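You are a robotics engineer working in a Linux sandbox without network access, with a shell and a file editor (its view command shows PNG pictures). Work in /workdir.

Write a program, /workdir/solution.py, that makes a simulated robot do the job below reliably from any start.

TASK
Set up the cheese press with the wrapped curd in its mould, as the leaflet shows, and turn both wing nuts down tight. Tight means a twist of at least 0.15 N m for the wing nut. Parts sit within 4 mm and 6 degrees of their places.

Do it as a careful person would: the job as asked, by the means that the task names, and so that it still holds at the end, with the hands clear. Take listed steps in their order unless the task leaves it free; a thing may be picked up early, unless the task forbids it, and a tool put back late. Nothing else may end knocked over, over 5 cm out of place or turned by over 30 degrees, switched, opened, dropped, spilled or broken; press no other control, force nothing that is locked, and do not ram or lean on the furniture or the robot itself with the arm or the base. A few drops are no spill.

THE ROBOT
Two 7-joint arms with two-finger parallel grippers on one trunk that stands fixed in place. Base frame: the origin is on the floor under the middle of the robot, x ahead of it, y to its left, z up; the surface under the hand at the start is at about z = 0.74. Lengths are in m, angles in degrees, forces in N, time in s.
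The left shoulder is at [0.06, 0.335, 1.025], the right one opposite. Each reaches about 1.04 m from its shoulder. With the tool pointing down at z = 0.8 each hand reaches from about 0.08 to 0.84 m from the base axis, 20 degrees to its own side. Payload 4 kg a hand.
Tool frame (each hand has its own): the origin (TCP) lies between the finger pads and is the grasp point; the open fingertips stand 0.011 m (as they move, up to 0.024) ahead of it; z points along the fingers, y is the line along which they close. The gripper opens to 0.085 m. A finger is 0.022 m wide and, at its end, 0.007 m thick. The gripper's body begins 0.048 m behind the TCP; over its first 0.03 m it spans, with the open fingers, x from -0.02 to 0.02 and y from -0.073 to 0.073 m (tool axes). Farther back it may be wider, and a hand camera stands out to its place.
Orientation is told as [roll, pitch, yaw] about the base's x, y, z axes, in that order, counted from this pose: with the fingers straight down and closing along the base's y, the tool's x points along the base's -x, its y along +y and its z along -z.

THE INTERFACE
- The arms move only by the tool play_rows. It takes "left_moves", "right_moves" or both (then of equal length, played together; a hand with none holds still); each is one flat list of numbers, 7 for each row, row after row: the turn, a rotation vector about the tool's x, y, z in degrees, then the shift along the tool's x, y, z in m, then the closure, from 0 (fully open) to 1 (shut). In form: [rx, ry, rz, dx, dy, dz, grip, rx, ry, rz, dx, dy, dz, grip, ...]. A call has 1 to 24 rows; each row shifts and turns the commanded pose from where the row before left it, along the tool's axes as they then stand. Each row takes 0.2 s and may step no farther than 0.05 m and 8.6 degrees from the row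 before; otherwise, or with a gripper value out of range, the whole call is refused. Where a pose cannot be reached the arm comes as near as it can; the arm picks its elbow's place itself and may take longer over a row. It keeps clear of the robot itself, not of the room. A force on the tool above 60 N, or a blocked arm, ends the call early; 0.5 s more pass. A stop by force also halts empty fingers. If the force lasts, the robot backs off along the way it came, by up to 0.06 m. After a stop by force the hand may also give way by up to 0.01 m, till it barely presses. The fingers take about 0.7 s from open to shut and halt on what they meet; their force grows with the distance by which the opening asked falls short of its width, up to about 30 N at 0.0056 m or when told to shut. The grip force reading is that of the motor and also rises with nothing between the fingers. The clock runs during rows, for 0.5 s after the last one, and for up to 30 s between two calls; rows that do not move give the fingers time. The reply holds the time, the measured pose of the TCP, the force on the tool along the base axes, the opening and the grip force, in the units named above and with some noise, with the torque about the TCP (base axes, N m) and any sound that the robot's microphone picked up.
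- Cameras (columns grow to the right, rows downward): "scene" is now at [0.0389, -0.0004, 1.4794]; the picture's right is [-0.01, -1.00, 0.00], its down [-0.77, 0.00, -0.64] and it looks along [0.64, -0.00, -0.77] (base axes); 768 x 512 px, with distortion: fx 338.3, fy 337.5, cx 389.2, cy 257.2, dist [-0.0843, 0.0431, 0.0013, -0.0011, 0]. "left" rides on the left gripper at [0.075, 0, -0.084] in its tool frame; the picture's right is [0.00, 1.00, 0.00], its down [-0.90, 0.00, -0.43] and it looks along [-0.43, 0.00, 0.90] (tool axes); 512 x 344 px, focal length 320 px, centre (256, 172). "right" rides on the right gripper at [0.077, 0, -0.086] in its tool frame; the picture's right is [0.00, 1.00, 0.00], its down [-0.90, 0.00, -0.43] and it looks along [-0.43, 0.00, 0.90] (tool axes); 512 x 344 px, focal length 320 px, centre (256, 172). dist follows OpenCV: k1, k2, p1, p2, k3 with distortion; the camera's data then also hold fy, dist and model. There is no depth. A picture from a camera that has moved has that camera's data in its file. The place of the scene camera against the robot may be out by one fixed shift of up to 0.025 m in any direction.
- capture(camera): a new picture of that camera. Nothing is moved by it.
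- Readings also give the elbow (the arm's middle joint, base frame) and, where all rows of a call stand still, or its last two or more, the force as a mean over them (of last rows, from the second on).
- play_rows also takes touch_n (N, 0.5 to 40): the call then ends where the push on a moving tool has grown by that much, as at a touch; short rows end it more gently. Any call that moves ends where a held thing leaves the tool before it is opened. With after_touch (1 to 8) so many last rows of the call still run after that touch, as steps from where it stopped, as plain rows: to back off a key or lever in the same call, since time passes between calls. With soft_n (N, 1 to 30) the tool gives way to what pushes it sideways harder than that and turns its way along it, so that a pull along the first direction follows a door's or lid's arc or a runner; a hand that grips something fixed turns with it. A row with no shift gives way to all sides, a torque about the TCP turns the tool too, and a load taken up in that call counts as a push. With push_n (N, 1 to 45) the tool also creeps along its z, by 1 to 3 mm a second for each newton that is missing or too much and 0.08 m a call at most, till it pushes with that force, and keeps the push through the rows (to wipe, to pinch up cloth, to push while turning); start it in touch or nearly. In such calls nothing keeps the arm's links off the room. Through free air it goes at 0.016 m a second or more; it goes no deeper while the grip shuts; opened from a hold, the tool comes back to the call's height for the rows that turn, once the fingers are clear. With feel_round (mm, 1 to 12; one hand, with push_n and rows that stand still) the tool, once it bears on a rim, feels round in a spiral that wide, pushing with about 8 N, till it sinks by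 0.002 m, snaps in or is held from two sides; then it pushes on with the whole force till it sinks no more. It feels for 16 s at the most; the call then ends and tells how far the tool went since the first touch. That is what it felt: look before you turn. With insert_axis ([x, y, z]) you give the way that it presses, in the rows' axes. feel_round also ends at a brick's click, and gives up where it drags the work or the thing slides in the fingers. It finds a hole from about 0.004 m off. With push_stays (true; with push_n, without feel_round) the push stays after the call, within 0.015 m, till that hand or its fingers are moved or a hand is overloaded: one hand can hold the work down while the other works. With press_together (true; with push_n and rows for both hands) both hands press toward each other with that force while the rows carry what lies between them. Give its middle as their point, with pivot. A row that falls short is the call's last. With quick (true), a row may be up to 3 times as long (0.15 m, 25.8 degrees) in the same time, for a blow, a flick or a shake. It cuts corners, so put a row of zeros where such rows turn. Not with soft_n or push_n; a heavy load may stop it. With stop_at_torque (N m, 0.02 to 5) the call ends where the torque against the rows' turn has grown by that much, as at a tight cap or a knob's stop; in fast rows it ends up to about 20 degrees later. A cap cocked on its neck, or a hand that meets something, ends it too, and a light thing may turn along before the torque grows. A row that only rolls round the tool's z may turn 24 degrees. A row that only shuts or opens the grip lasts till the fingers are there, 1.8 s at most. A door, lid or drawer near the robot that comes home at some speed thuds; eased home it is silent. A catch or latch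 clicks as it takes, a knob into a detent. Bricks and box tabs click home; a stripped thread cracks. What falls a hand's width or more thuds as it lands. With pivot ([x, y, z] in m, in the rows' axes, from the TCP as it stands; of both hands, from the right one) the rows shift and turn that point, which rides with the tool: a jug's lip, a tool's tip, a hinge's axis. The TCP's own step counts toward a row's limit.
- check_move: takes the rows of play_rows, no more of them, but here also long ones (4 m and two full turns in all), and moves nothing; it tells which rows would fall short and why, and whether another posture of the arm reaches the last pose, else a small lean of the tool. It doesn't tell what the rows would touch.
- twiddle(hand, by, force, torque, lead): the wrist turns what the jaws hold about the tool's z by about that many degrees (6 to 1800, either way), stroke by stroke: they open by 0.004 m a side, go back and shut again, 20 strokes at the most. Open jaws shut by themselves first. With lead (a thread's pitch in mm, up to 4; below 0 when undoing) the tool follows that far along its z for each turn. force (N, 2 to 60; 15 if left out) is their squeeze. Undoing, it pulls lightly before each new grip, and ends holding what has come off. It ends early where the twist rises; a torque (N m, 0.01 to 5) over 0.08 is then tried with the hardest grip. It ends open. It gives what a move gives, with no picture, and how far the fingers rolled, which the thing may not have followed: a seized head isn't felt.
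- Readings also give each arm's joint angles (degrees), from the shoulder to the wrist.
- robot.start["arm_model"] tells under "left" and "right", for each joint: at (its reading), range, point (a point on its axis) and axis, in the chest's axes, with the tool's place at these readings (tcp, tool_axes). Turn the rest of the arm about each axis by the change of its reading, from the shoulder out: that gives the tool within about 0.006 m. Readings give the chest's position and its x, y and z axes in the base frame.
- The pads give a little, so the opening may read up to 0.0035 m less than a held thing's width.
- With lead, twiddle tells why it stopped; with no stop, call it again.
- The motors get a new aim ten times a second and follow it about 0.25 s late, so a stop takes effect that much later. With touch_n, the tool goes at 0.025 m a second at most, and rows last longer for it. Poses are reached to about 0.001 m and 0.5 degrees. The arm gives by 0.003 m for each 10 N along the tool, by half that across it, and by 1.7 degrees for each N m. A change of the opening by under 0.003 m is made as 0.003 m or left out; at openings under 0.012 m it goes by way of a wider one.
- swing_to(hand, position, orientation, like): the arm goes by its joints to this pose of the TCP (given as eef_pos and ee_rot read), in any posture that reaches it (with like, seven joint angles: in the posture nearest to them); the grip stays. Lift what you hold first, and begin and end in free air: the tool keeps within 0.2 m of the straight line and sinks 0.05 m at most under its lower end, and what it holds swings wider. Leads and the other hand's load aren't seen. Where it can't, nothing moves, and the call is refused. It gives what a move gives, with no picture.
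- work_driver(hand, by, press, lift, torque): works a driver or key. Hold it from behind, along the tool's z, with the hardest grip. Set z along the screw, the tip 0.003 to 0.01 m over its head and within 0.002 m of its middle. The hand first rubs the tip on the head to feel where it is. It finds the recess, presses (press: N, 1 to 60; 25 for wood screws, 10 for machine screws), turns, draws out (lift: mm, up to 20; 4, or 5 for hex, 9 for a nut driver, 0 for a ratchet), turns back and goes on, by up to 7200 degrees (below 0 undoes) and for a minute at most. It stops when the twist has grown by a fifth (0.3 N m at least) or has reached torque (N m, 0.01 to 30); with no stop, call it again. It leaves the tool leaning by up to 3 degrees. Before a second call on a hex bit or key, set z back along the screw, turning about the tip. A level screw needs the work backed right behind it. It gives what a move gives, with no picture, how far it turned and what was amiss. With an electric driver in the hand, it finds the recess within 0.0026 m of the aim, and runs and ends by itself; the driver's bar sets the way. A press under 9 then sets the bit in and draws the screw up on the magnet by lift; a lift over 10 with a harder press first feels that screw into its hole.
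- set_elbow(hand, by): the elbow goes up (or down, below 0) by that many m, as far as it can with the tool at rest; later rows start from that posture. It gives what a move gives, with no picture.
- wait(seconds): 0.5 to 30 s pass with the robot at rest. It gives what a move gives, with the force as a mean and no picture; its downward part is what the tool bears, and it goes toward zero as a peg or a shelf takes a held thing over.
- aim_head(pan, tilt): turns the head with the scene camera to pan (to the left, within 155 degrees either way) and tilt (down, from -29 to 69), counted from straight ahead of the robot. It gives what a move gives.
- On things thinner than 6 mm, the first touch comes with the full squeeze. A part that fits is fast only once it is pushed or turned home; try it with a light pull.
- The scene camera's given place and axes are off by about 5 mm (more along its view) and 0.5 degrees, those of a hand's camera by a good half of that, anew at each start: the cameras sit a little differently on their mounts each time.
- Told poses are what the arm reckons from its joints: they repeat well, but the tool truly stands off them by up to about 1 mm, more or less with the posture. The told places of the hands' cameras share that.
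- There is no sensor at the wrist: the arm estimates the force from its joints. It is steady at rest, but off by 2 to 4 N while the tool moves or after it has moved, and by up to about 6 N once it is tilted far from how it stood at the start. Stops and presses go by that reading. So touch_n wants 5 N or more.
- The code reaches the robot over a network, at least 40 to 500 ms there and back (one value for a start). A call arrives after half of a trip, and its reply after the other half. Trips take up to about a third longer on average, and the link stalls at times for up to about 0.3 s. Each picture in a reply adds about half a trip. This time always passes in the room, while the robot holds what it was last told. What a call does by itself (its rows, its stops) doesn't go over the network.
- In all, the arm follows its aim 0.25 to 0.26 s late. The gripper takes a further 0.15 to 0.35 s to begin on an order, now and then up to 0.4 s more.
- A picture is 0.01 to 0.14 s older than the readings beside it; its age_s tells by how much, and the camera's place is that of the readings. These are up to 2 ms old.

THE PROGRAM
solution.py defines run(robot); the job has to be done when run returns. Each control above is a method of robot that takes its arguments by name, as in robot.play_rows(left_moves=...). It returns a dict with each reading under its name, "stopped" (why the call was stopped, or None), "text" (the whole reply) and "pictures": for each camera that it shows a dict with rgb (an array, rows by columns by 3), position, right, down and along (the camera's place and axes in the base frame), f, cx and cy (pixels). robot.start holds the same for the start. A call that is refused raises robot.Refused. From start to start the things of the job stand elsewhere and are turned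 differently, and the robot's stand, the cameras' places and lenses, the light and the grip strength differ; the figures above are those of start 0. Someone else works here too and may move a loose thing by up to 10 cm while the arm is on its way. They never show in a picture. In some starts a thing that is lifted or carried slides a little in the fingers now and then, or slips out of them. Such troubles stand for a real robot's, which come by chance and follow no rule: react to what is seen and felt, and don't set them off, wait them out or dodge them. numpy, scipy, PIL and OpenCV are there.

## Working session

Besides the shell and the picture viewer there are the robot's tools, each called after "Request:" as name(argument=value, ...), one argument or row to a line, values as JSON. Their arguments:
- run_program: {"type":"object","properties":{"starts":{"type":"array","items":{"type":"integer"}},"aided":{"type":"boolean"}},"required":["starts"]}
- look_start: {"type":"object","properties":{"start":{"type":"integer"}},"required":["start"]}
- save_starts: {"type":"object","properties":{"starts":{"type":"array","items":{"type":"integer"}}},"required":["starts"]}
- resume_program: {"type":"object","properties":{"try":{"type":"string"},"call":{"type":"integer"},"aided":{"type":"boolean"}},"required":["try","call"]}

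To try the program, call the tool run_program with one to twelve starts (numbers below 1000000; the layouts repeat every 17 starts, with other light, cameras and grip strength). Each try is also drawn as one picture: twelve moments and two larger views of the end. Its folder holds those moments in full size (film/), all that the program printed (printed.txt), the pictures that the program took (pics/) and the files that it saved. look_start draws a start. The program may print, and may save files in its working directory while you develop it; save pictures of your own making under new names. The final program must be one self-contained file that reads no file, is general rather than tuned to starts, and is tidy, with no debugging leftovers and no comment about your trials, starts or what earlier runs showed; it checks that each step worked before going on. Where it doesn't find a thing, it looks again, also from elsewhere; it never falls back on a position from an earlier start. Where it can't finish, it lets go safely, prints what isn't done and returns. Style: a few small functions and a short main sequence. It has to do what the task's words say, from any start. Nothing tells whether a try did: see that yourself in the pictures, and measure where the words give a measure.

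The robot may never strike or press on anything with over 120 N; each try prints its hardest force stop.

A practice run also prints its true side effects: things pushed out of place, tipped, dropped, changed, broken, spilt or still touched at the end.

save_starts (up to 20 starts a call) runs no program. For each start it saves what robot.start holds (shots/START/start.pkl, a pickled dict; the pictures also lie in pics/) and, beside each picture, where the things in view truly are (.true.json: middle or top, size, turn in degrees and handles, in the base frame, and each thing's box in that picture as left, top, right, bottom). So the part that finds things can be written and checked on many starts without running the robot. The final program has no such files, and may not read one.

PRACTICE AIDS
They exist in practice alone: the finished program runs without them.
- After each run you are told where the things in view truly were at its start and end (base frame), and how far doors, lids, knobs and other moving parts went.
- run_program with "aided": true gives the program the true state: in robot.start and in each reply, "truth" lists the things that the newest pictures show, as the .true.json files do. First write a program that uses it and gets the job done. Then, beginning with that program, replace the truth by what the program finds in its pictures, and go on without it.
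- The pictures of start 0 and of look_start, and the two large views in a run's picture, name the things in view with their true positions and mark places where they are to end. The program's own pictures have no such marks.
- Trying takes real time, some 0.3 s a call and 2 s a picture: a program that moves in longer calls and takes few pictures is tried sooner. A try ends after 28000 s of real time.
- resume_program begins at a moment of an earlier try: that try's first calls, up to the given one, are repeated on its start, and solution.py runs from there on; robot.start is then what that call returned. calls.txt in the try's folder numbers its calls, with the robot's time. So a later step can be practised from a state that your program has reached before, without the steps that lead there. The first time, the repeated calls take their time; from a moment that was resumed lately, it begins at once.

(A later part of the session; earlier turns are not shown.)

```bash
cd /workdir && cat src/a_geometry.py src/b_parts.py
```

```text
"""Sets up the cheese press and turns both wing nuts down tight.

The parts are modelled as solids whose edges are fitted to the hand cameras' pictures. The press base is
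first set down near the robot, where both hands can work from straight above; the parts then go on in the
leaflet's order. Lengths are in metres, angles in degrees.
"""
import copy
import functools
import itertools

import cv2
import numpy as np
from scipy.spatial.transform import Rotation

MM = 0.001
X, Y, Z = np.eye(3)
SIDES = (-1, 1)
DOWN = np.diag([-1.0, 1.0, -1.0])
OPEN = 85 * MM


class Trouble(Exception):
    """A step did not work."""


# ---------------------------------------------------------------- poses (4 x 4 matrices)

def length(v):
    return np.sqrt(np.einsum('...i,...i', v, v))


def unit(v):
    return v / (length(v)[..., None] + 1e-12)


def pose(position=(0, 0, 0), axes=np.eye(3)):
    T = np.eye(4)
    T[:3, :3], T[:3, 3] = axes, position
    return T


def turn(vector):
    return pose(axes=Rotation.from_rotvec(np.asarray(vector, float), degrees=True).as_matrix())


def turn_of(T):
    return Rotation.from_matrix(T[:3, :3]).as_rotvec(degrees=True)


def inverse(T):
    return np.linalg.inv(T)


def apply(T, points):
    return np.asarray(points) @ T[:3, :3].T + T[:3, 3]


def moved(T, shift=(0, 0, 0), spin=(0, 0, 0)):
    """T shifted, and turned about its own origin, along the base's axes."""
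    return pose(T[:3, 3] + shift, turn(spin)[:3, :3] @ T[:3, :3])


def swing_between(a, b):
    """The smallest rotation vector that takes direction a to direction b."""
    axis = np.cross(a, b)
    return unit(axis + 1e-9 * X) * np.degrees(np.arctan2(length(axis), a @ b))


def tilt(T):
    return length(swing_between(T[:3, 2], Z))


def lean(tool):
    return 180 - tilt(tool)


def raised(T, z):
    return moved(T, max(z - T[2, 3], 0) * Z)


def heading(v):
    return np.degrees(np.arctan2(v[1], v[0]))


def wrap(angle, period=360):
    return (angle + period / 2) % period - period / 2


def upright(T):
    return moved(T, spin=swing_between(T[:3, 2], Z))


def plumb(tool):
    return moved(tool, spin=swing_between(tool[:3, 2], -Z))


def spun_like(goal, T, period):
    """The goal, turned about its own axis by whole periods to come nearest to T."""
    angle = heading((inverse(goal) @ T)[:2, 0])
    return goal @ turn((angle - wrap(angle, period)) * Z)


def hand_down(position, yaw, pitch=0):
    """A tool pose that points down; its camera is on the robot's side at yaw 0 and leads the pitch."""
    return pose(position) @ turn(yaw * Z) @ pose(axes=DOWN) @ turn(pitch * Y)


# ---------------------------------------------------------------- solids

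def line(a, b, step):
    """Points along a line, each with its direction."""
    n = int(length(b - a) / step) + 1
    return np.hstack([a + np.outer((np.arange(n) + 0.5) / n, b - a), np.tile(unit(b - a), (n, 1))])


class Tube:
    """An upright tube, sized in millimetres; without height it is a mere ring."""

    def __init__(self, inner, outer, low, high, x=0, y=0):
        self.inner, self.outer, self.low, self.high = MM * np.array([inner, outer, low, high], float)
        self.axis = MM * np.array([x, y, 0.0])

    @functools.cache
    def rings(self, step):
        found = []
        for radius, z in itertools.product({self.inner, self.outer} - {0}, {self.low, self.high}):
            a = np.linspace(0, 2 * np.pi, int(2 * np.pi * radius / step) + 4, endpoint=False)
            out = np.stack([np.cos(a), np.sin(a), 0 * a], 1)
            found.append(np.hstack([self.axis + radius * out + z * Z, np.cross(Z, out)]))
        return np.vstack(found)

    def edges(self, step, eye):
        found, sight = [self.rings(step)], (eye - self.axis)[:2]
        if self.high > self.low and length(sight) > self.outer:
            for side in (-1, 1):
                a = np.arctan2(sight[1], sight[0]) + side * np.arccos(self.outer / length(sight))
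                foot = self.axis + self.outer * np.array([np.cos(a), np.sin(a), 0])
                found.append(line(foot + self.low * Z, foot + self.high * Z, step))
        return np.vstack(found)

    def distance(self, points):
        r, z = length((points - self.axis)[:, :2]), points[:, 2]
        across = np.maximum(r - self.outer, self.inner - r if self.inner else -1)
        along = np.maximum(z - self.high, self.low - z)
        return np.minimum(np.maximum(across, along), 0) + np.hypot(np.maximum(across, 0), np.maximum(along, 0))

    def hides(self, points, eye, skin):
        p, d = points - self.axis, eye - points + 1e-9
        a, b = (d[:, :2] ** 2).sum(1), (p * d)[:, :2].sum(1)
        root = np.sqrt(np.maximum(b * b - a * ((p[:, :2] ** 2).sum(1) - (self.outer - skin) ** 2), 0))
        faces = np.sort((np.array([[self.low + skin], [self.high - skin]]) - p[:, 2]) / d[:, 2], 0)
        enter = np.maximum(np.maximum((-b - root) / a, faces[0]), 0)
        leave = np.minimum(np.minimum((-b + root) / a, faces[1]), 1)
        widest = np.maximum(*(length((p + t[:, None] * d)[:, :2]) for t in (enter, leave)))
        return (enter < leave) & (widest > self.inner + skin) & (self.high > self.low)


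class Prism:
    """A convex outline drawn out along a vector, sized in millimetres."""

    def __init__(self, outline, depth):
        near, depth = MM * np.array(outline, float), MM * np.array(depth, float)
        after = np.roll(near, 1, 0)
        self.lines = [*zip(near, after), *zip(near + depth, after + depth), *zip(near, near + depth)]
        normals = unit(np.vstack([np.cross(after - near, depth), depth, depth]))
        anchors = np.vstack([near, near[0], near[0] + depth])
        self.normals = normals * np.sign(((anchors - near.mean(0) - depth / 2) * normals).sum(1))[:, None]
        self.offsets, self.wires = (self.normals * anchors).sum(1), {}

    def edges(self, step, eye):
        if step not in self.wires:
            self.wires[step] = np.vstack([line(a, b, step) for a, b in self.lines])
        return self.wires[step]

    def distance(self, points):
        return (points @ self.normals.T - self.offsets).max(1)

    def hides(self, points, eye, skin):
        rate = (eye - points) @ self.normals.T + 1e-12
        t = (self.offsets - skin - points @ self.normals.T) / rate
        return np.where(rate < 0, t, 0).max(1).clip(0) < np.where(rate > 0, t, 1).min(1).clip(max=1)


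def box(x0, x1, y0, y1, z0, z1):
    return Prism([(x0, y0, z0), (x1, y0, z0), (x1, y1, z0), (x0, y1, z0)], (0, 0, z1 - z0))


class Body:
    """Solids at a pose."""

    def __init__(self, solids, step=2, T=np.eye(4)):
        self.solids, self.step, self.T = solids, step * MM, T
        self.wire = np.vstack([s.edges(2 * self.step, eye)[:, :3] for s in solids for eye in (X, Y)])
        self.middle = (self.wire.min(0) + self.wire.max(0)) / 2
        self.radius = length(self.wire - self.middle).max()

    @property
    def centre(self):
        return apply(self.T, self.middle)

    def points(self):
        return apply(self.T, self.wire)

    def at(self, T):
        twin = copy.copy(self)
        twin.T = T
        return twin

    def resting(self, T, floor):
        """The pose T, lowered or lifted till the body stands on the floor."""
        return moved(T, (floor - apply(T, self.wire)[:, 2].min()) * Z)

    def distance(self, points):
        local = apply(inverse(self.T), points)
        return np.min([s.distance(local) for s in self.solids], 0)

    def gap(self, other):
        apart = length(self.centre - other.centre) - self.radius - other.radius
        if apart > 0.03:
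            return apart
        return min(self.distance(other.points()).min(), other.distance(self.points()).min())

    def edges(self, eye):
        """Points and directions of all edges and of the outlines that an eye sees of the round sides."""
        found = np.vstack([s.edges(self.step, apply(inverse(self.T), eye)) for s in self.solids])
        return apply(self.T, found[:, :3]), found[:, 3:] @ self.T[:3, :3].T

    def hides(self, points, eye, skin):
        hidden = np.zeros(len(points), bool)
        sight = self.centre - eye
        near = sight @ sight - (unit(points - eye) @ sight) ** 2 < (self.radius + 0.003) ** 2
        if near.any():
            back = inverse(self.T)
            local, eye = apply(back, points[near]), apply(back, eye)
            hidden[near] = np.any([s.hides(local, eye, skin) for s in self.solids], 0)
        return hidden


def fingertip(opening):
    """How far the fingertips stand ahead of the TCP."""
    return np.sqrt(0.0575 ** 2 - (opening / 2 - 0.0055) ** 2) - 0.033


def pads(opening):
    half, tip = opening / 2 / MM, fingertip(opening) / MM - 0.8
    outline = [(11, 37.3), (11, 3.7), (8.5, 0), (-8.5, 0), (-11, 3.7), (-11, 37.3)]
    return [Prism([(x, s * half, tip - z) for x, z in outline], (0, s * 6.4, 0)) for s in SIDES]


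def links(opening):
    half, tip = opening / 2 / MM, fingertip(opening) / MM
    finger = [(half + 8, tip - 4), (half + 14, tip - 10), (half + 22, tip - 38), (half + 8, tip - 38)]
    knuckle = [(half + 9, tip - 40), (half + 27, tip - 40), (max(half + 31, 62), -60), (62, -95), (8, -95)]
    return [Prism([(-x, s * y, z) for y, z in outline], (2 * x, 0, 0))
            for s in SIDES for outline, x in ((finger, 7.5), (knuckle, 19))]


@functools.cache
def gripper(opening):
    """The fingers with the palm, the wrist and the camera."""
    rest = [Tube(0, 40, -140, -63), Tube(0, 50, -340, -140), box(30, 100, -28, 28, -130, -70),
            box(30, 85, -50, 50, -200, -135)]
    return Body(pads(opening) + links(opening) + rest, 3)


# ---------------------------------------------------------------- the parts, each with its origin under its foot

ROD_X = 78 * MM
WING = [(6.4, 2), (17.7, 8.2), (19.4, 20.7), (14.1, 22.4), (7.1, 14.5)]
SOLIDS = {
    'board': [box(-310, 310, -130, 130, 0, 9), *(box(s * 55, s * 67, -111, -59, 9, 19) for s in SIDES)],
    'base': [box(-104.4, 104.4, -64.2, 64.2, 3, 26), *(Tube(0, 3.5, 26, 164.4, s * 78) for s in SIDES),
             *(Tube(0, 1.9, 26, 34, s * 41.5, t * 41.5) for s in SIDES for t in SIDES),
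             *(Tube(0, 1, 0, 3, s * 85, t * 45) for s in SIDES for t in SIDES)],
    'bar': [box(-97.8, 97.8, -15.8, 15.8, 0, 18.2), *(Tube(0, 4.4, 18.2, 18.2, s * 78) for s in SIDES)],
    'dish': [Tube(0, 51.4, 0, 3.5), Tube(51, 54, 0, 18), Tube(0, 24, 3.5, 9.5)],
    'mould': [Tube(26, 29.5, 0, 66)],
    'block': [Tube(8.8, 19.8, 0, 34)],
    'curd': [Tube(0, 21.6, 0, 40.3), Tube(0, 24, 4, 31)],
    'follower': [Tube(0, 22, 0, 2), Tube(0, 25, 2, 14), Tube(0, 7.6, 14, 38), Tube(0, 6.3, 38, 40.3)],
    'nut': [Tube(5.2, 9, 0, 16), *(Prism([(s * x, -2.25, z) for x, z in WING], (0, 4.5, 0)) for s in SIDES)],
}
ROUND = ('dish', 'mould', 'block', 'curd', 'follower')

# Log red / green and log green / blue against the table's wood, and their spreads.
HUES = {
    'board': [(-0.06, -0.05), (0.06, 0.12)], 'base': [(0.11, 0.05), (0.08, 0.25)],
    'bar': [(0.08, 0), (0.1, 0.3)], 'dish': [(-0.18, -0.24), (0.08, 0.1)],
    'mould': [(-0.19, -0.26), (0.08, 0.1)], 'block': [(-0.6, -0.05), (0.2, 0.2)],
    'curd': [(-0.15, -0.1), (0.06, 0.09)], 'follower': [(-0.04, 0.02), (0.06, 0.1)],
    'nut': [(0.08, 1.4), (0.15, 0.6)],
}

# The tilts at which a loose part can come to rest, the likeliest first.
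RESTS = {'board': [0], 'base': [0], 'bar': [0], 'dish': [0, 180], 'mould': [0, 90], 'block': [0, 90],
         'curd': [0, 90], 'follower': [0, 90, 125], 'nut': [90, 0, 135, 180, 45]}

# The height of a part's foot over the base's: seated, where it is let go, and where it begins to enter its place.
HEIGHTS = {'dish': (26, 26, 34), 'mould': (30, 30, 44), 'curd': (36, 78, 96), 'follower': (76, 76, 96),
           'block': (90, 90, 116), 'bar': (124, 124, 164), 'nut': (142, 149, 164)}


class Grip:
    """A way to hold a part: where the pads sit, the part's width there and the openings to use, in millimetres.

    A low grip is made from straight above, with the fingertips on the surface that the part lies on."""

    def __init__(self, point, yaws, width, wide, squeeze, loose, roll=0, spins=range(0, 360, 15), low=False):
        self.width, self.wide, self.squeeze, self.loose = MM * np.array([width, wide, squeeze, loose])
        self.frames = [hand_down(MM * np.array(point), yaw) @ turn(roll * X) for yaw in yaws]
        self.spins, self.low = [turn(spin * Z) for spin in spins], low

    def tools(self, T):
        """Yields sets of tool poses that hold a part at T alike, each with a cost for how little of the pads bears."""
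        pitches = sorted(range(-180, 180, 45 if self.low else 15), key=abs)
        for frame, pitch, short in itertools.product(self.frames, pitches, [0] if self.low else [0, 3, 6]):
            tools = [T @ spin @ frame @ turn(pitch * Y) for spin in self.spins]
            back = pose(((8 - short) * MM - fingertip(self.width)) * Z)
            yield 4 * short, [(plumb(tool) if self.low else tool) @ back for tool in tools if lean(tool) < 40]


# The first grip puts a part in its place; any of them will do to shift it or stand it up.
HALF_TURNS = (0, 180)
GRIPS = {
    'base': [Grip((78, 0, 130), (90, -90), width=8, wide=40, squeeze=0, loose=30, spins=HALF_TURNS)],
    'bar': [Grip((-17, 0, 10), [0], width=32, wide=52, squeeze=0, loose=45, spins=HALF_TURNS)],
    'dish': [Grip((52.5, 0, 14), (90, -90), width=4, wide=20, squeeze=0, loose=20)],
    'mould': [Grip((0, 0, 49), [0], width=59, wide=80, squeeze=54, loose=70)],
    'block': [Grip((0, 0, 24), [0], width=39.5, wide=62, squeeze=34, loose=50)],
    'curd': [Grip((0, 0, 31), [0], width=46, wide=72, squeeze=45.5, loose=56)],
    'follower': [Grip((0, 0, 32), [0], width=16, wide=40, squeeze=0, loose=24)],
    'nut': [Grip((0, 0, 12), [0], width=18, wide=30, squeeze=0, loose=30, spins=HALF_TURNS),
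            Grip((0, 0, 20.5), [90], width=38.5, wide=48, squeeze=30, loose=54, spins=HALF_TURNS, low=True),
            Grip((0, 0, 9.5), (0, 180), width=19, wide=34, squeeze=0, loose=34, roll=90, spins=HALF_TURNS)],
}


class Part(Body):
    """A part, with the turn after which it looks the same and the least match that counts as seeing it."""

    def __init__(self, kind, offset=0):
        super().__init__(SOLIDS[kind], {'board': 6, 'base': 3, 'nut': 1}.get(kind, 2))
        self.kind, self.offset, self.period = kind, offset, 1 if kind in ROUND else 180
        self.seen = 0.22 if kind == 'curd' else 0.35
```

```bash
cd /workdir && cat src/c_vision.py src/d_search.py src/e_arm.py
```

```text
# ---------------------------------------------------------------- seeing

def slopes(image):
    return [cv2.Sobel(image, -1, *order, scale=1 / 8) for order in ((1, 0), (0, 1))]


class View:
    """A hand camera's picture, ready for fitting."""

    def __init__(self, picture, arm):
        self.arm, self.f, self.middle = arm, picture['f'], np.array([picture['cx'], picture['cy']]) - 0.5
        self.told = pose(picture['position'], np.transpose([picture[k] for k in ('right', 'down', 'along')]))
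        self.pads, self.links = Body(pads(arm.width), 2, arm.T), Body(links(arm.width), 10, arm.T)
        red, green, blue = cv2.split(cv2.GaussianBlur(np.float32(picture['rgb']), (0, 0), 0.8) + 6)
        self.level = (red + green) / 2
        self.image = cv2.merge([self.level, 2 * (red - green), 2 * (green - blue)])
        self.slopes = slopes(self.image)
        self.faint = 0.01 + np.median(np.hypot(*map(length, self.slopes)) / self.level)
        self.hue = np.log(cv2.merge([red / green, green / blue]))
        self.wood = np.median(self.hue[self.level > 0.5 * np.median(self.level)], 0)

    @property
    def T(self):
        return self.told @ self.arm.lens

    def project(self, points):
        local = apply(inverse(self.T), points)
        return self.middle + self.f * local[..., :2] / np.maximum(local[..., 2:], 0.01)

    def ground(self, pixels, z):
        """Where the pixels' rays meet a level."""
        rays = np.c_[(pixels - self.middle) / self.f, np.ones(len(pixels))] @ self.T[:3, :3].T
        return self.T[:3, 3] + rays * (z - self.T[2, 3]) / rays[:, 2:]

    def shows(self, points, bodies=()):
        """Which of the points lie in the picture with nothing in front of them."""
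        eye = self.T[:3, 3]
        seen = (np.abs(self.project(points) - self.middle) < self.middle - 3).all(1)
        for body in {self.pads, self.links, *bodies}:
            seen[seen] = ~body.hides(points[seen], eye, (0.15 if body in bodies else -0.8) * MM)
        return seen

    def read(self, image, pixels):
        return cv2.remap(image, np.float32(pixels), None, cv2.INTER_CUBIC, borderMode=cv2.BORDER_REPLICATE)

    def edge_marks(self, body, others, offsets):
        """Looks across each visible edge point of the body for edges in the picture.

        Returns the points, how each moves its edge in the picture, and the edges found at the offsets."""
        points, directions = body.edges(self.T[:3, 3])
        seen = self.shows(points, [body, *others])
        points, directions = points[seen], directions[seen]
        pixels = self.project(points)
        along = self.project(points + 1e-4 * directions) - pixels
        across = unit(along)[:, ::-1] * (1, -1)
        rates = np.stack([((self.project(points + 1e-4 * e) - pixels) * across).sum(1) for e in (X, Y, Z)], 1) / 1e-4
        keep = length(along) > 0.35e-4 * length(rates)
        points, pixels, across, rates = points[keep], pixels[keep], across[keep], rates[keep]
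        if not keep.any():
            return points, rates, np.zeros((0, len(offsets)), np.float32)
        pixels = pixels[:, None] + offsets[:, None] * across[:, None]
        dx, dy, level = (self.read(image, pixels) for image in (*self.slopes, self.level))
        nx, ny = np.float32(across.T[:, :, None, None])
        rise, slant = length(dx * nx + dy * ny), length(dx * ny - dy * nx)
        peak = np.pad((rise[:, 1:-1] > rise[:, :-2]) & (rise[:, 1:-1] >= rise[:, 2:]), ((0, 0), (1, 1)))
        strength = (np.maximum(rise - 1.5 * slant, 0) / level) ** 2
        return points, rates, peak * strength / (strength + self.faint ** 2)


def freedom(shift, spin, axes=np.eye(3)):
    """The motions a fit may make: columns of one standard deviation, from millimetres and degrees."""
    spread = np.r_[MM * np.broadcast_to(shift, 3), np.broadcast_to(spin, 3)]
    return (np.kron(np.eye(2), axes) * spread)[:, spread > 0]


def twist_rates(points, rates, origin):
    return np.hstack([rates, np.radians(np.cross(points - origin, rates))])


def best_motion(rates, marks, offsets, start, scale, blur, search):
    """The motion that lays the model's edges on the marks: a random search, then weighted least squares."""
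    motion = np.zeros(rates.shape[1])
    if search:
        table = cv2.GaussianBlur(marks, (0, 1), 2 * blur) * 5 * blur
        table = np.minimum(table, 1)
        random, rows = np.random.default_rng(0), np.arange(len(rates))[::1 + len(rates) // 400]
        for spread in scale * np.array([1, 0.4, 0.15]):
            trials = motion + spread * random.normal(size=(1200, len(motion))) * (np.arange(1200) > 0)[:, None]
            cells = np.rint(2 * (trials @ rates[rows].T - offsets[0])).astype(int).clip(0, len(offsets) - 1)
            motion = trials[np.argmax(table[rows, cells].mean(1) - 0.004 * ((trials + start) ** 2).sum(1))]
    for width in blur * np.linspace(1.2, 0.8, 8):
        pull = marks * np.exp(-0.5 * ((offsets - (rates @ motion)[:, None]) / width) ** 2)
        weight = 0.2 / blur ** 2 * pull.sum(1) / (pull.sum(1) + 0.3)
        wanted = pull @ offsets / (pull.sum(1) + 1e-9)
        motion = np.linalg.solve(rates.T * weight @ rates + np.eye(len(motion)), rates.T @ (weight * wanted) - start)
    return motion


def fit(bodies, views, motions, scene=(), arms=()):
    """Moves the bodies as one till their edges match the views, and adjusts the cameras of the arms named."""
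    lens_motions, lead = freedom([3, 3, 6], 0.4), [*bodies, views[0].pads][0]
    total = np.zeros(motions.shape[1] + 6 * len(arms))
    targets = [*itertools.product(views, bodies), *((view, view.pads) for view in views if view.arm in arms)]
    stray = np.abs(motions[:3]).max(initial=3 * MM * len(arms)) + np.radians(motions[3:].max(initial=0)) * lead.radius
    reach = stray * max(view.f / length(view.T[:3, 3] - lead.centre) for view in views)
    for scale in (1, 0.4, 0.15, 0.05):
        count = int(4 * reach * scale + 8)
        offsets = np.arange(-count, count + 1, dtype=np.float32) / 2
        rates, marks, centre = [], [], lead.centre
        for view, target in targets:
            points, rate, mark = view.edge_marks(target, scene, offsets)
            own = twist_rates(points, rate, centre) @ motions * (target in bodies)
            lens = -twist_rates(points, rate, view.T[:3, 3]) @ np.kron(np.eye(2), view.T[:3, :3]) @ lens_motions
            rates.append(np.hstack([own] + [lens * (arm is view.arm) for arm in arms]))
            marks.append(mark)
        rates, marks = np.vstack(rates), np.vstack(marks)
        if len(marks) < 20:
            return 0.0
        motion = best_motion(rates, marks, offsets, total, scale, max(0.9, reach * scale / 8), scale > 0.1)
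        total += motion
        twist = motions @ motion[:motions.shape[1]]
        for body in bodies:
            body.T = pose(centre + twist[:3]) @ turn(twist[3:]) @ pose(-centre) @ body.T
        for arm, change in zip(arms, motion[motions.shape[1]:].reshape(-1, 6) @ lens_motions.T):
            arm.lens = arm.lens @ pose(change[:3]) @ turn(change[3:])
    return match(targets, scene)


def match(targets, scene):
    """The share of the visible edges that is borne out, over pairs of a view and a body."""
    offsets = np.arange(-4, 5, dtype=np.float32) / 2
    marks = np.vstack([view.edge_marks(body, scene, offsets)[2] for view, body in targets])
    return float((marks * np.exp(-0.5 * (offsets / 1.2) ** 2)).max(1).sum() / (len(marks) + 10))


# ---------------------------------------------------------------- finding

CELL = 1.5 * MM


def flat_maps(views, corners, z, others=()):
    """Edges (as doubled angles) and hues that the views agree on over a level grid, where nothing hides it."""
    x, y = (np.arange(a, b, CELL) for a, b in np.transpose(corners))
    total = np.zeros((len(y), len(x), 5), np.float32)
    coarse = np.stack(np.meshgrid(x[2::4], y[2::4], z - 6 * MM), -1)[:, :, 0]
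    for view in views:
        pixels = view.middle + [(a, b) for a in (-50, 50) for b in (-50, 50)]
        cells = (view.ground(pixels, z)[:, :2] - (x[0], y[0])) / CELL
        warp = cv2.getPerspectiveTransform(np.float32(pixels), np.float32(cells))
        image, hue = (cv2.warpPerspective(layer, warp, (len(x), len(y))) for layer in (view.image, view.hue))
        hue -= view.arm.wood
        seen = np.float32(view.shows(coarse.reshape(-1, 3), others)).reshape(coarse.shape[:2])
        weight = cv2.erode(seen, np.ones((3, 3))) * unit(view.T[:3, 3] - coarse)[..., 2] ** 4
        weight = cv2.resize(np.float32(weight), (len(x), len(y)))
        dx, dy = slopes(image)
        xx, yy, xy = (np.einsum('ijk,ijk->ij', a, b) for a, b in ((dx, dx), (dy, dy), (dx, dy)))
        scale = weight / (xx + yy + (2.5 * view.faint * image[..., 0]) ** 2 + 1e-6)
        total += cv2.merge([(yy - xx) * scale, -2 * xy * scale, hue[..., 0] * weight, hue[..., 1] * weight, weight])
    total /= total[..., 4:] + 0.01
    return total[..., :2], total[..., 2:4]


def top_edges(body):
    """The edges that a body shows from above at the height where most of them lie, as complex numbers."""
    eye = body.centre + 2 * Z
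    points, directions = body.edges(eye)
    seen = ~body.hides(points, eye, 0.15 * MM) & (np.abs(directions[:, 2]) < 0.7)
    height = np.sort(points[seen, 2])[seen.sum() // 2]
    seen &= np.abs(points[:, 2] - height) < 0.007
    return points[seen, :2] @ [1, 1j], unit(directions[seen, :2]) @ [1, 1j], height


def scan(kind, rest, floor, views, corners, others):
    """Yields likely poses of a part that rests with this tilt on a floor, each with its score and the
    share of its face that has the part's colour."""
    body = Body(SOLIDS[kind], 1)
    body.T = body.resting(turn(rest * X), floor)
    period = 360 if rest % 180 else 1 if kind in ROUND else 180
    places, directions, height = top_edges(body)
    edges, hues = flat_maps(views, corners, height, others)
    tint = np.exp(-0.5 * (((hues - HUES[kind][0]) / HUES[kind][1]) ** 2).sum(2), dtype=np.float32)
    half = int(np.abs(places).max() / CELL) + 2
    best = np.zeros((*tint.shape, 3))
    for yaw in np.arange(0, period, np.degrees(7 * MM / body.radius)):
        spin = np.exp(1j * np.radians(yaw))
        cells = half + np.int32(np.rint(np.c_[(places * spin).real, (places * spin).imag] / CELL))
        outline = np.zeros((2 * half + 1,) * 2, np.complex64)
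        np.add.at(outline, (cells[:, 1], cells[:, 0]), (directions * spin) ** 2 / len(places))
        face = cv2.fillConvexPoly(np.zeros(outline.shape), cv2.convexHull(cells), 1)
        along, diagonal, share = (cv2.filter2D(layer, -1, stencil, borderType=cv2.BORDER_CONSTANT) for layer, stencil in (
            (edges[..., 0], outline.real), (edges[..., 1], outline.imag), (tint, face / face.sum())))
        score = (along + diagonal) * (0.05 + share)
        better = score > best[..., 0]
        best[better] = np.c_[score[better], share[better], np.full(better.sum(), yaw)]
    score, share, yaw = cv2.split(best)
    for i, j in zip(*np.nonzero((score == cv2.dilate(score, np.ones((15, 15)))) & (score > 0.2 * score.max()))):
        yield score[i, j], share[i, j], pose([*(corners[0] + CELL * np.array([j, i])), 0]) @ turn(yaw[i, j] * Z) @ body.T


def buried(part, others):
    """The share of a part that lies well within other bodies; all of it where its twin is known to be."""
    points = part.points() + 5 * MM * Z
    inside = np.zeros(len(points), bool)
    for other in others:
        twins = part.solids is other.solids and length(part.centre - other.centre) < 0.025
        inside |= twins or other.distance(points) < -0.5 * MM
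    return inside.mean()


def refine(part, views, scene):
    """Fits a part whose pose is roughly known, taking it as upright where it nearly is; returns the match."""
    for reach in (4, 2):
        quality = fit([part], views, freedom(reach, np.degrees(reach * MM / part.radius)), scene)
    free = part.T
    if tilt(free) < 6:
        part.T = upright(free)
        level = fit([part], views, freedom(2, (0, 0, np.degrees(MM / part.radius))), scene)
        if level > quality - 0.03:
            return level
    part.T = free
    return quality


def search(part, floors, views, corners, scene, doubt=0.1):
    """Puts the part where it matches the views best, clear of the rest of the scene; tells whether it was seen.

    The search goes on while the match is within the doubt of too poor. Unseen, the part stays where it was."""
    others = [body for body in scene if body is not part]
    best, place = part.seen, part.T
    if (quality := refine(part, views, scene) - 1.5 * buried(part, others)) > best:
        best, place = quality, part.T
    for rest in RESTS[part.kind]:
        likely = [found for floor in floors if best < part.seen + doubt
                  for found in scan(part.kind, rest, floor, views, corners, others)]
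        tried = []
        for score, share, part.T in sorted(likely, key=lambda found: -found[0])[:30]:
            if best > part.seen + doubt or len(tried) == 5 or tried and score < 0.4 * tried[0]:
                break
            if buried(part, others) < 0.3:
                tried.append(score)
                quality = refine(part, views, scene) * min(1, 0.6 + 2 * share) - 1.5 * buried(part, others)
                if quality - 0.03 * (rest != RESTS[part.kind][0]) > best:
                    best, place = quality, part.T
    part.T = place
    return best > part.seen


# ---------------------------------------------------------------- the arms

EASY_POSTURE = np.array([0, 45, -40, 90, 35, 60, 0.0])
JOINT_LIMITS = np.array([(-160, 160), (5, 115), (-160, 160), (15, 140), (-160, 160), (15, 110), (-150, 150)])


class Arm:
    """An arm with its gripper, its camera and the part that it holds."""

    def __init__(self, robot, side):
        self.robot, self.side, self.name = robot, side, 'left' if side > 0 else 'right'
        model = robot.start['arm_model'][self.name]
        chest = pose(robot.start['chest position'], np.transpose(robot.start['chest axes']))
        self.zero, self.pivots = np.array(model['at']), apply(chest, model['point'])
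        self.axes = unit(np.array(model['axis']) @ chest[:3, :3].T)
        self.tool = chest @ pose(model['tcp'], np.transpose(model['tool_axes']))
        self.lens, self.wood, self.opening = np.eye(4), np.zeros(2), OPEN
        self.load = self.hold = self.grip = None
        self.note(robot.start)

    def note(self, reply):
        """Takes the readings from a reply; returns why its call was stopped, if it was."""
        position, angles, self.width, self.squeeze, self.joints = (
            reply[f'{self.name}_{key}'] for key in ('eef_pos', 'ee_rot', 'gripper_width', 'gripper_force', 'joint angles'))
        self.T = pose(position, Rotation.from_euler('xyz', angles, degrees=True).as_matrix() @ DOWN)
        if self.load:
            self.load.T = self.T @ self.hold
        return reply['stopped']

    def chain(self, joints):
        """The joints' points and axes, and the tool's pose."""
        T, points, axes = np.eye(4), [], []
        spins = Rotation.from_rotvec(self.axes * (joints - self.zero)[:, None], degrees=True).as_matrix()
        for pivot, axis, spin in zip(self.pivots, self.axes, spins):
            points.append(apply(T, pivot))
            axes.append(T[:3, :3] @ axis)
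            T = T @ pose(pivot - spin @ pivot, spin)
        return np.array(points), np.array(axes), T @ self.tool

    def posture(self, T):
        """Joint angles for a tool pose with the elbow up and out, and by how much they miss it."""
        joints = EASY_POSTURE.copy()
        for _ in range(20):
            points, axes, tool = self.chain(joints)
            miss = np.r_[T[:3, 3] - tool[:3, 3], 0.3 * np.radians(swing_between(tool[:3, 2], T[:3, 2]))]
            if length(miss) < MM:
                break
            rates = np.hstack([np.cross(axes, tool[:3, 3] - points), 0.3 * axes]) * (np.arange(7) != 2)[:, None]
            change = np.degrees(np.linalg.solve(rates @ rates.T + 1e-4 * np.eye(7), rates @ miss))
            joints += change * min(1, 25 / np.abs(change).max())
        joints[6] = wrap(joints[6] + self.side * turn_of(inverse(tool) @ T)[2])
        return joints, length(miss)

    def strain(self, T):
        """A cost for coming near the joints' limits."""
        joints, miss = self.posture(T)
        spare = np.minimum(joints - JOINT_LIMITS[:, 0], JOINT_LIMITS[:, 1] - joints)
        return np.inf if miss > MM or spare.min() < 0 else np.maximum(20 - spare, 0).sum()

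    def wound(self, T=None):
        """How far the wrist is rolled clockwise from the middle of its range, now or at a pose."""
        return self.side * (self.joints if T is None else self.posture(T)[0])[6]

    def route(self, start, end, stride):
        """Poses along a straight way, rolling the way round that the wrist's range allows."""
        shift, swing = end[:3, 3] - start[:3, 3], swing_between(start[:3, 2], end[:3, 2])
        roll = turn_of(inverse(moved(start, spin=swing)) @ end)[2]
        if length(shift) > 0.05 or np.hypot(roll, length(swing)) > 5:
            roll += 360 * round((self.wound(end) - self.wound() - roll) / 360)
        count = int(max(length(shift) / stride, np.hypot(length(swing), roll) / 8)) + 1
        return [moved(start, k * shift, k * swing) @ turn(k * roll * Z) for k in np.linspace(0, 1, count + 1)]

    def moves(self, poses):
        steps = [inverse(a) @ b for a, b in zip(poses, poses[1:])]
        rows = [[*turn_of(step), *step[:3, 3], 1 - self.opening / OPEN] for step in steps]
        return {f'{self.name}_moves': np.ravel(rows).tolist()}

    def play(self, poses, **options):
        """Moves through the poses; returns why it stopped early, if it did."""
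        for first in range(0, len(poses) - 1, 24):
            stopped = self.note(self.robot.play_rows(**self.moves(poses[first:first + 25]), **options))
            if stopped:
                return stopped

    def go(self, T, within=2 * MM):
        """Moves straight to a pose through free air."""
        for _ in range(3):
            miss = inverse(self.T) @ T
            if length(miss[:3, 3]) + 0.08 * np.radians(length(turn_of(miss))) < within:
                return
            poses = self.route(self.T, T, 0.03)
            if len(poses) > 3 and 'fall short' in self.robot.check_move(**self.moves(thinned(poses)))['text']:
                raise Trouble('a pose is out of reach')
            if stopped := self.play(poses):
                raise Trouble(stopped)
        if length(self.T[:3, 3] - T[:3, 3]) > 4 * MM:
            raise Trouble('the hand did not arrive')

    def lower(self, T, touch=6):
        """Creeps to a pose or till the hand meets something; returns how far above the pose it ends."""
        while True:
            start = self.T[2, 3]
            stopped = self.play(self.route(self.T, T, 3 * MM), touch_n=touch)
            above, progress = self.T[2, 3] - T[2, 3], start - self.T[2, 3]
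            if not stopped or above < 4 * MM or progress < 2.5 * MM:
                return above

    def twist(self, angle, lead=0.0, **options):
        """Rolls the hand clockwise and advances it by a thread's lead for each turn."""
        angles = np.linspace(0, angle, int(abs(angle) / 8.4) + 2)
        return self.play([self.T @ pose(a / 360 * lead * Z) @ turn(a * Z) for a in angles], **options)

    def jaw(self, opening):
        if opening != self.opening:
            self.opening = opening
            if self.play([self.T, self.T]):
                self.play([self.T, self.T])

    def holds(self):
        return abs(self.width - self.grip.width) < min(4 * MM, 0.7 * self.grip.width)

    def clasp(self, grip):
        """Shuts the fingers, a little further each time if a soft thing gives way; tells whether they hold it."""
        self.grip = grip
        for extra in (0, 0.6 * MM, 1.2 * MM) if grip.squeeze else [0]:
            self.jaw(grip.squeeze - extra)
            if self.holds() and self.squeeze > 1:
                return True
            self.jaw(grip.loose)

    def swing(self, T):
        """Goes to a pose by the joints, into the easy posture."""
        angles = Rotation.from_matrix(T[:3, :3] @ DOWN).as_euler('xyz', degrees=True)
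        self.note(self.robot.swing_to(hand=self.name, position=T[:3, 3].tolist(), orientation=angles.tolist(),
                                      like=self.posture(T)[0].tolist()))

    def look(self):
        self.note(self.robot.wait(seconds=0.5))
        return View(self.robot.capture(camera=self.name)['pictures'][self.name], self)


def thinned(poses):
    """No more of the poses than one call takes."""
    return [poses[round(i)] for i in np.linspace(0, len(poses) - 1, min(len(poses), 25))]
```

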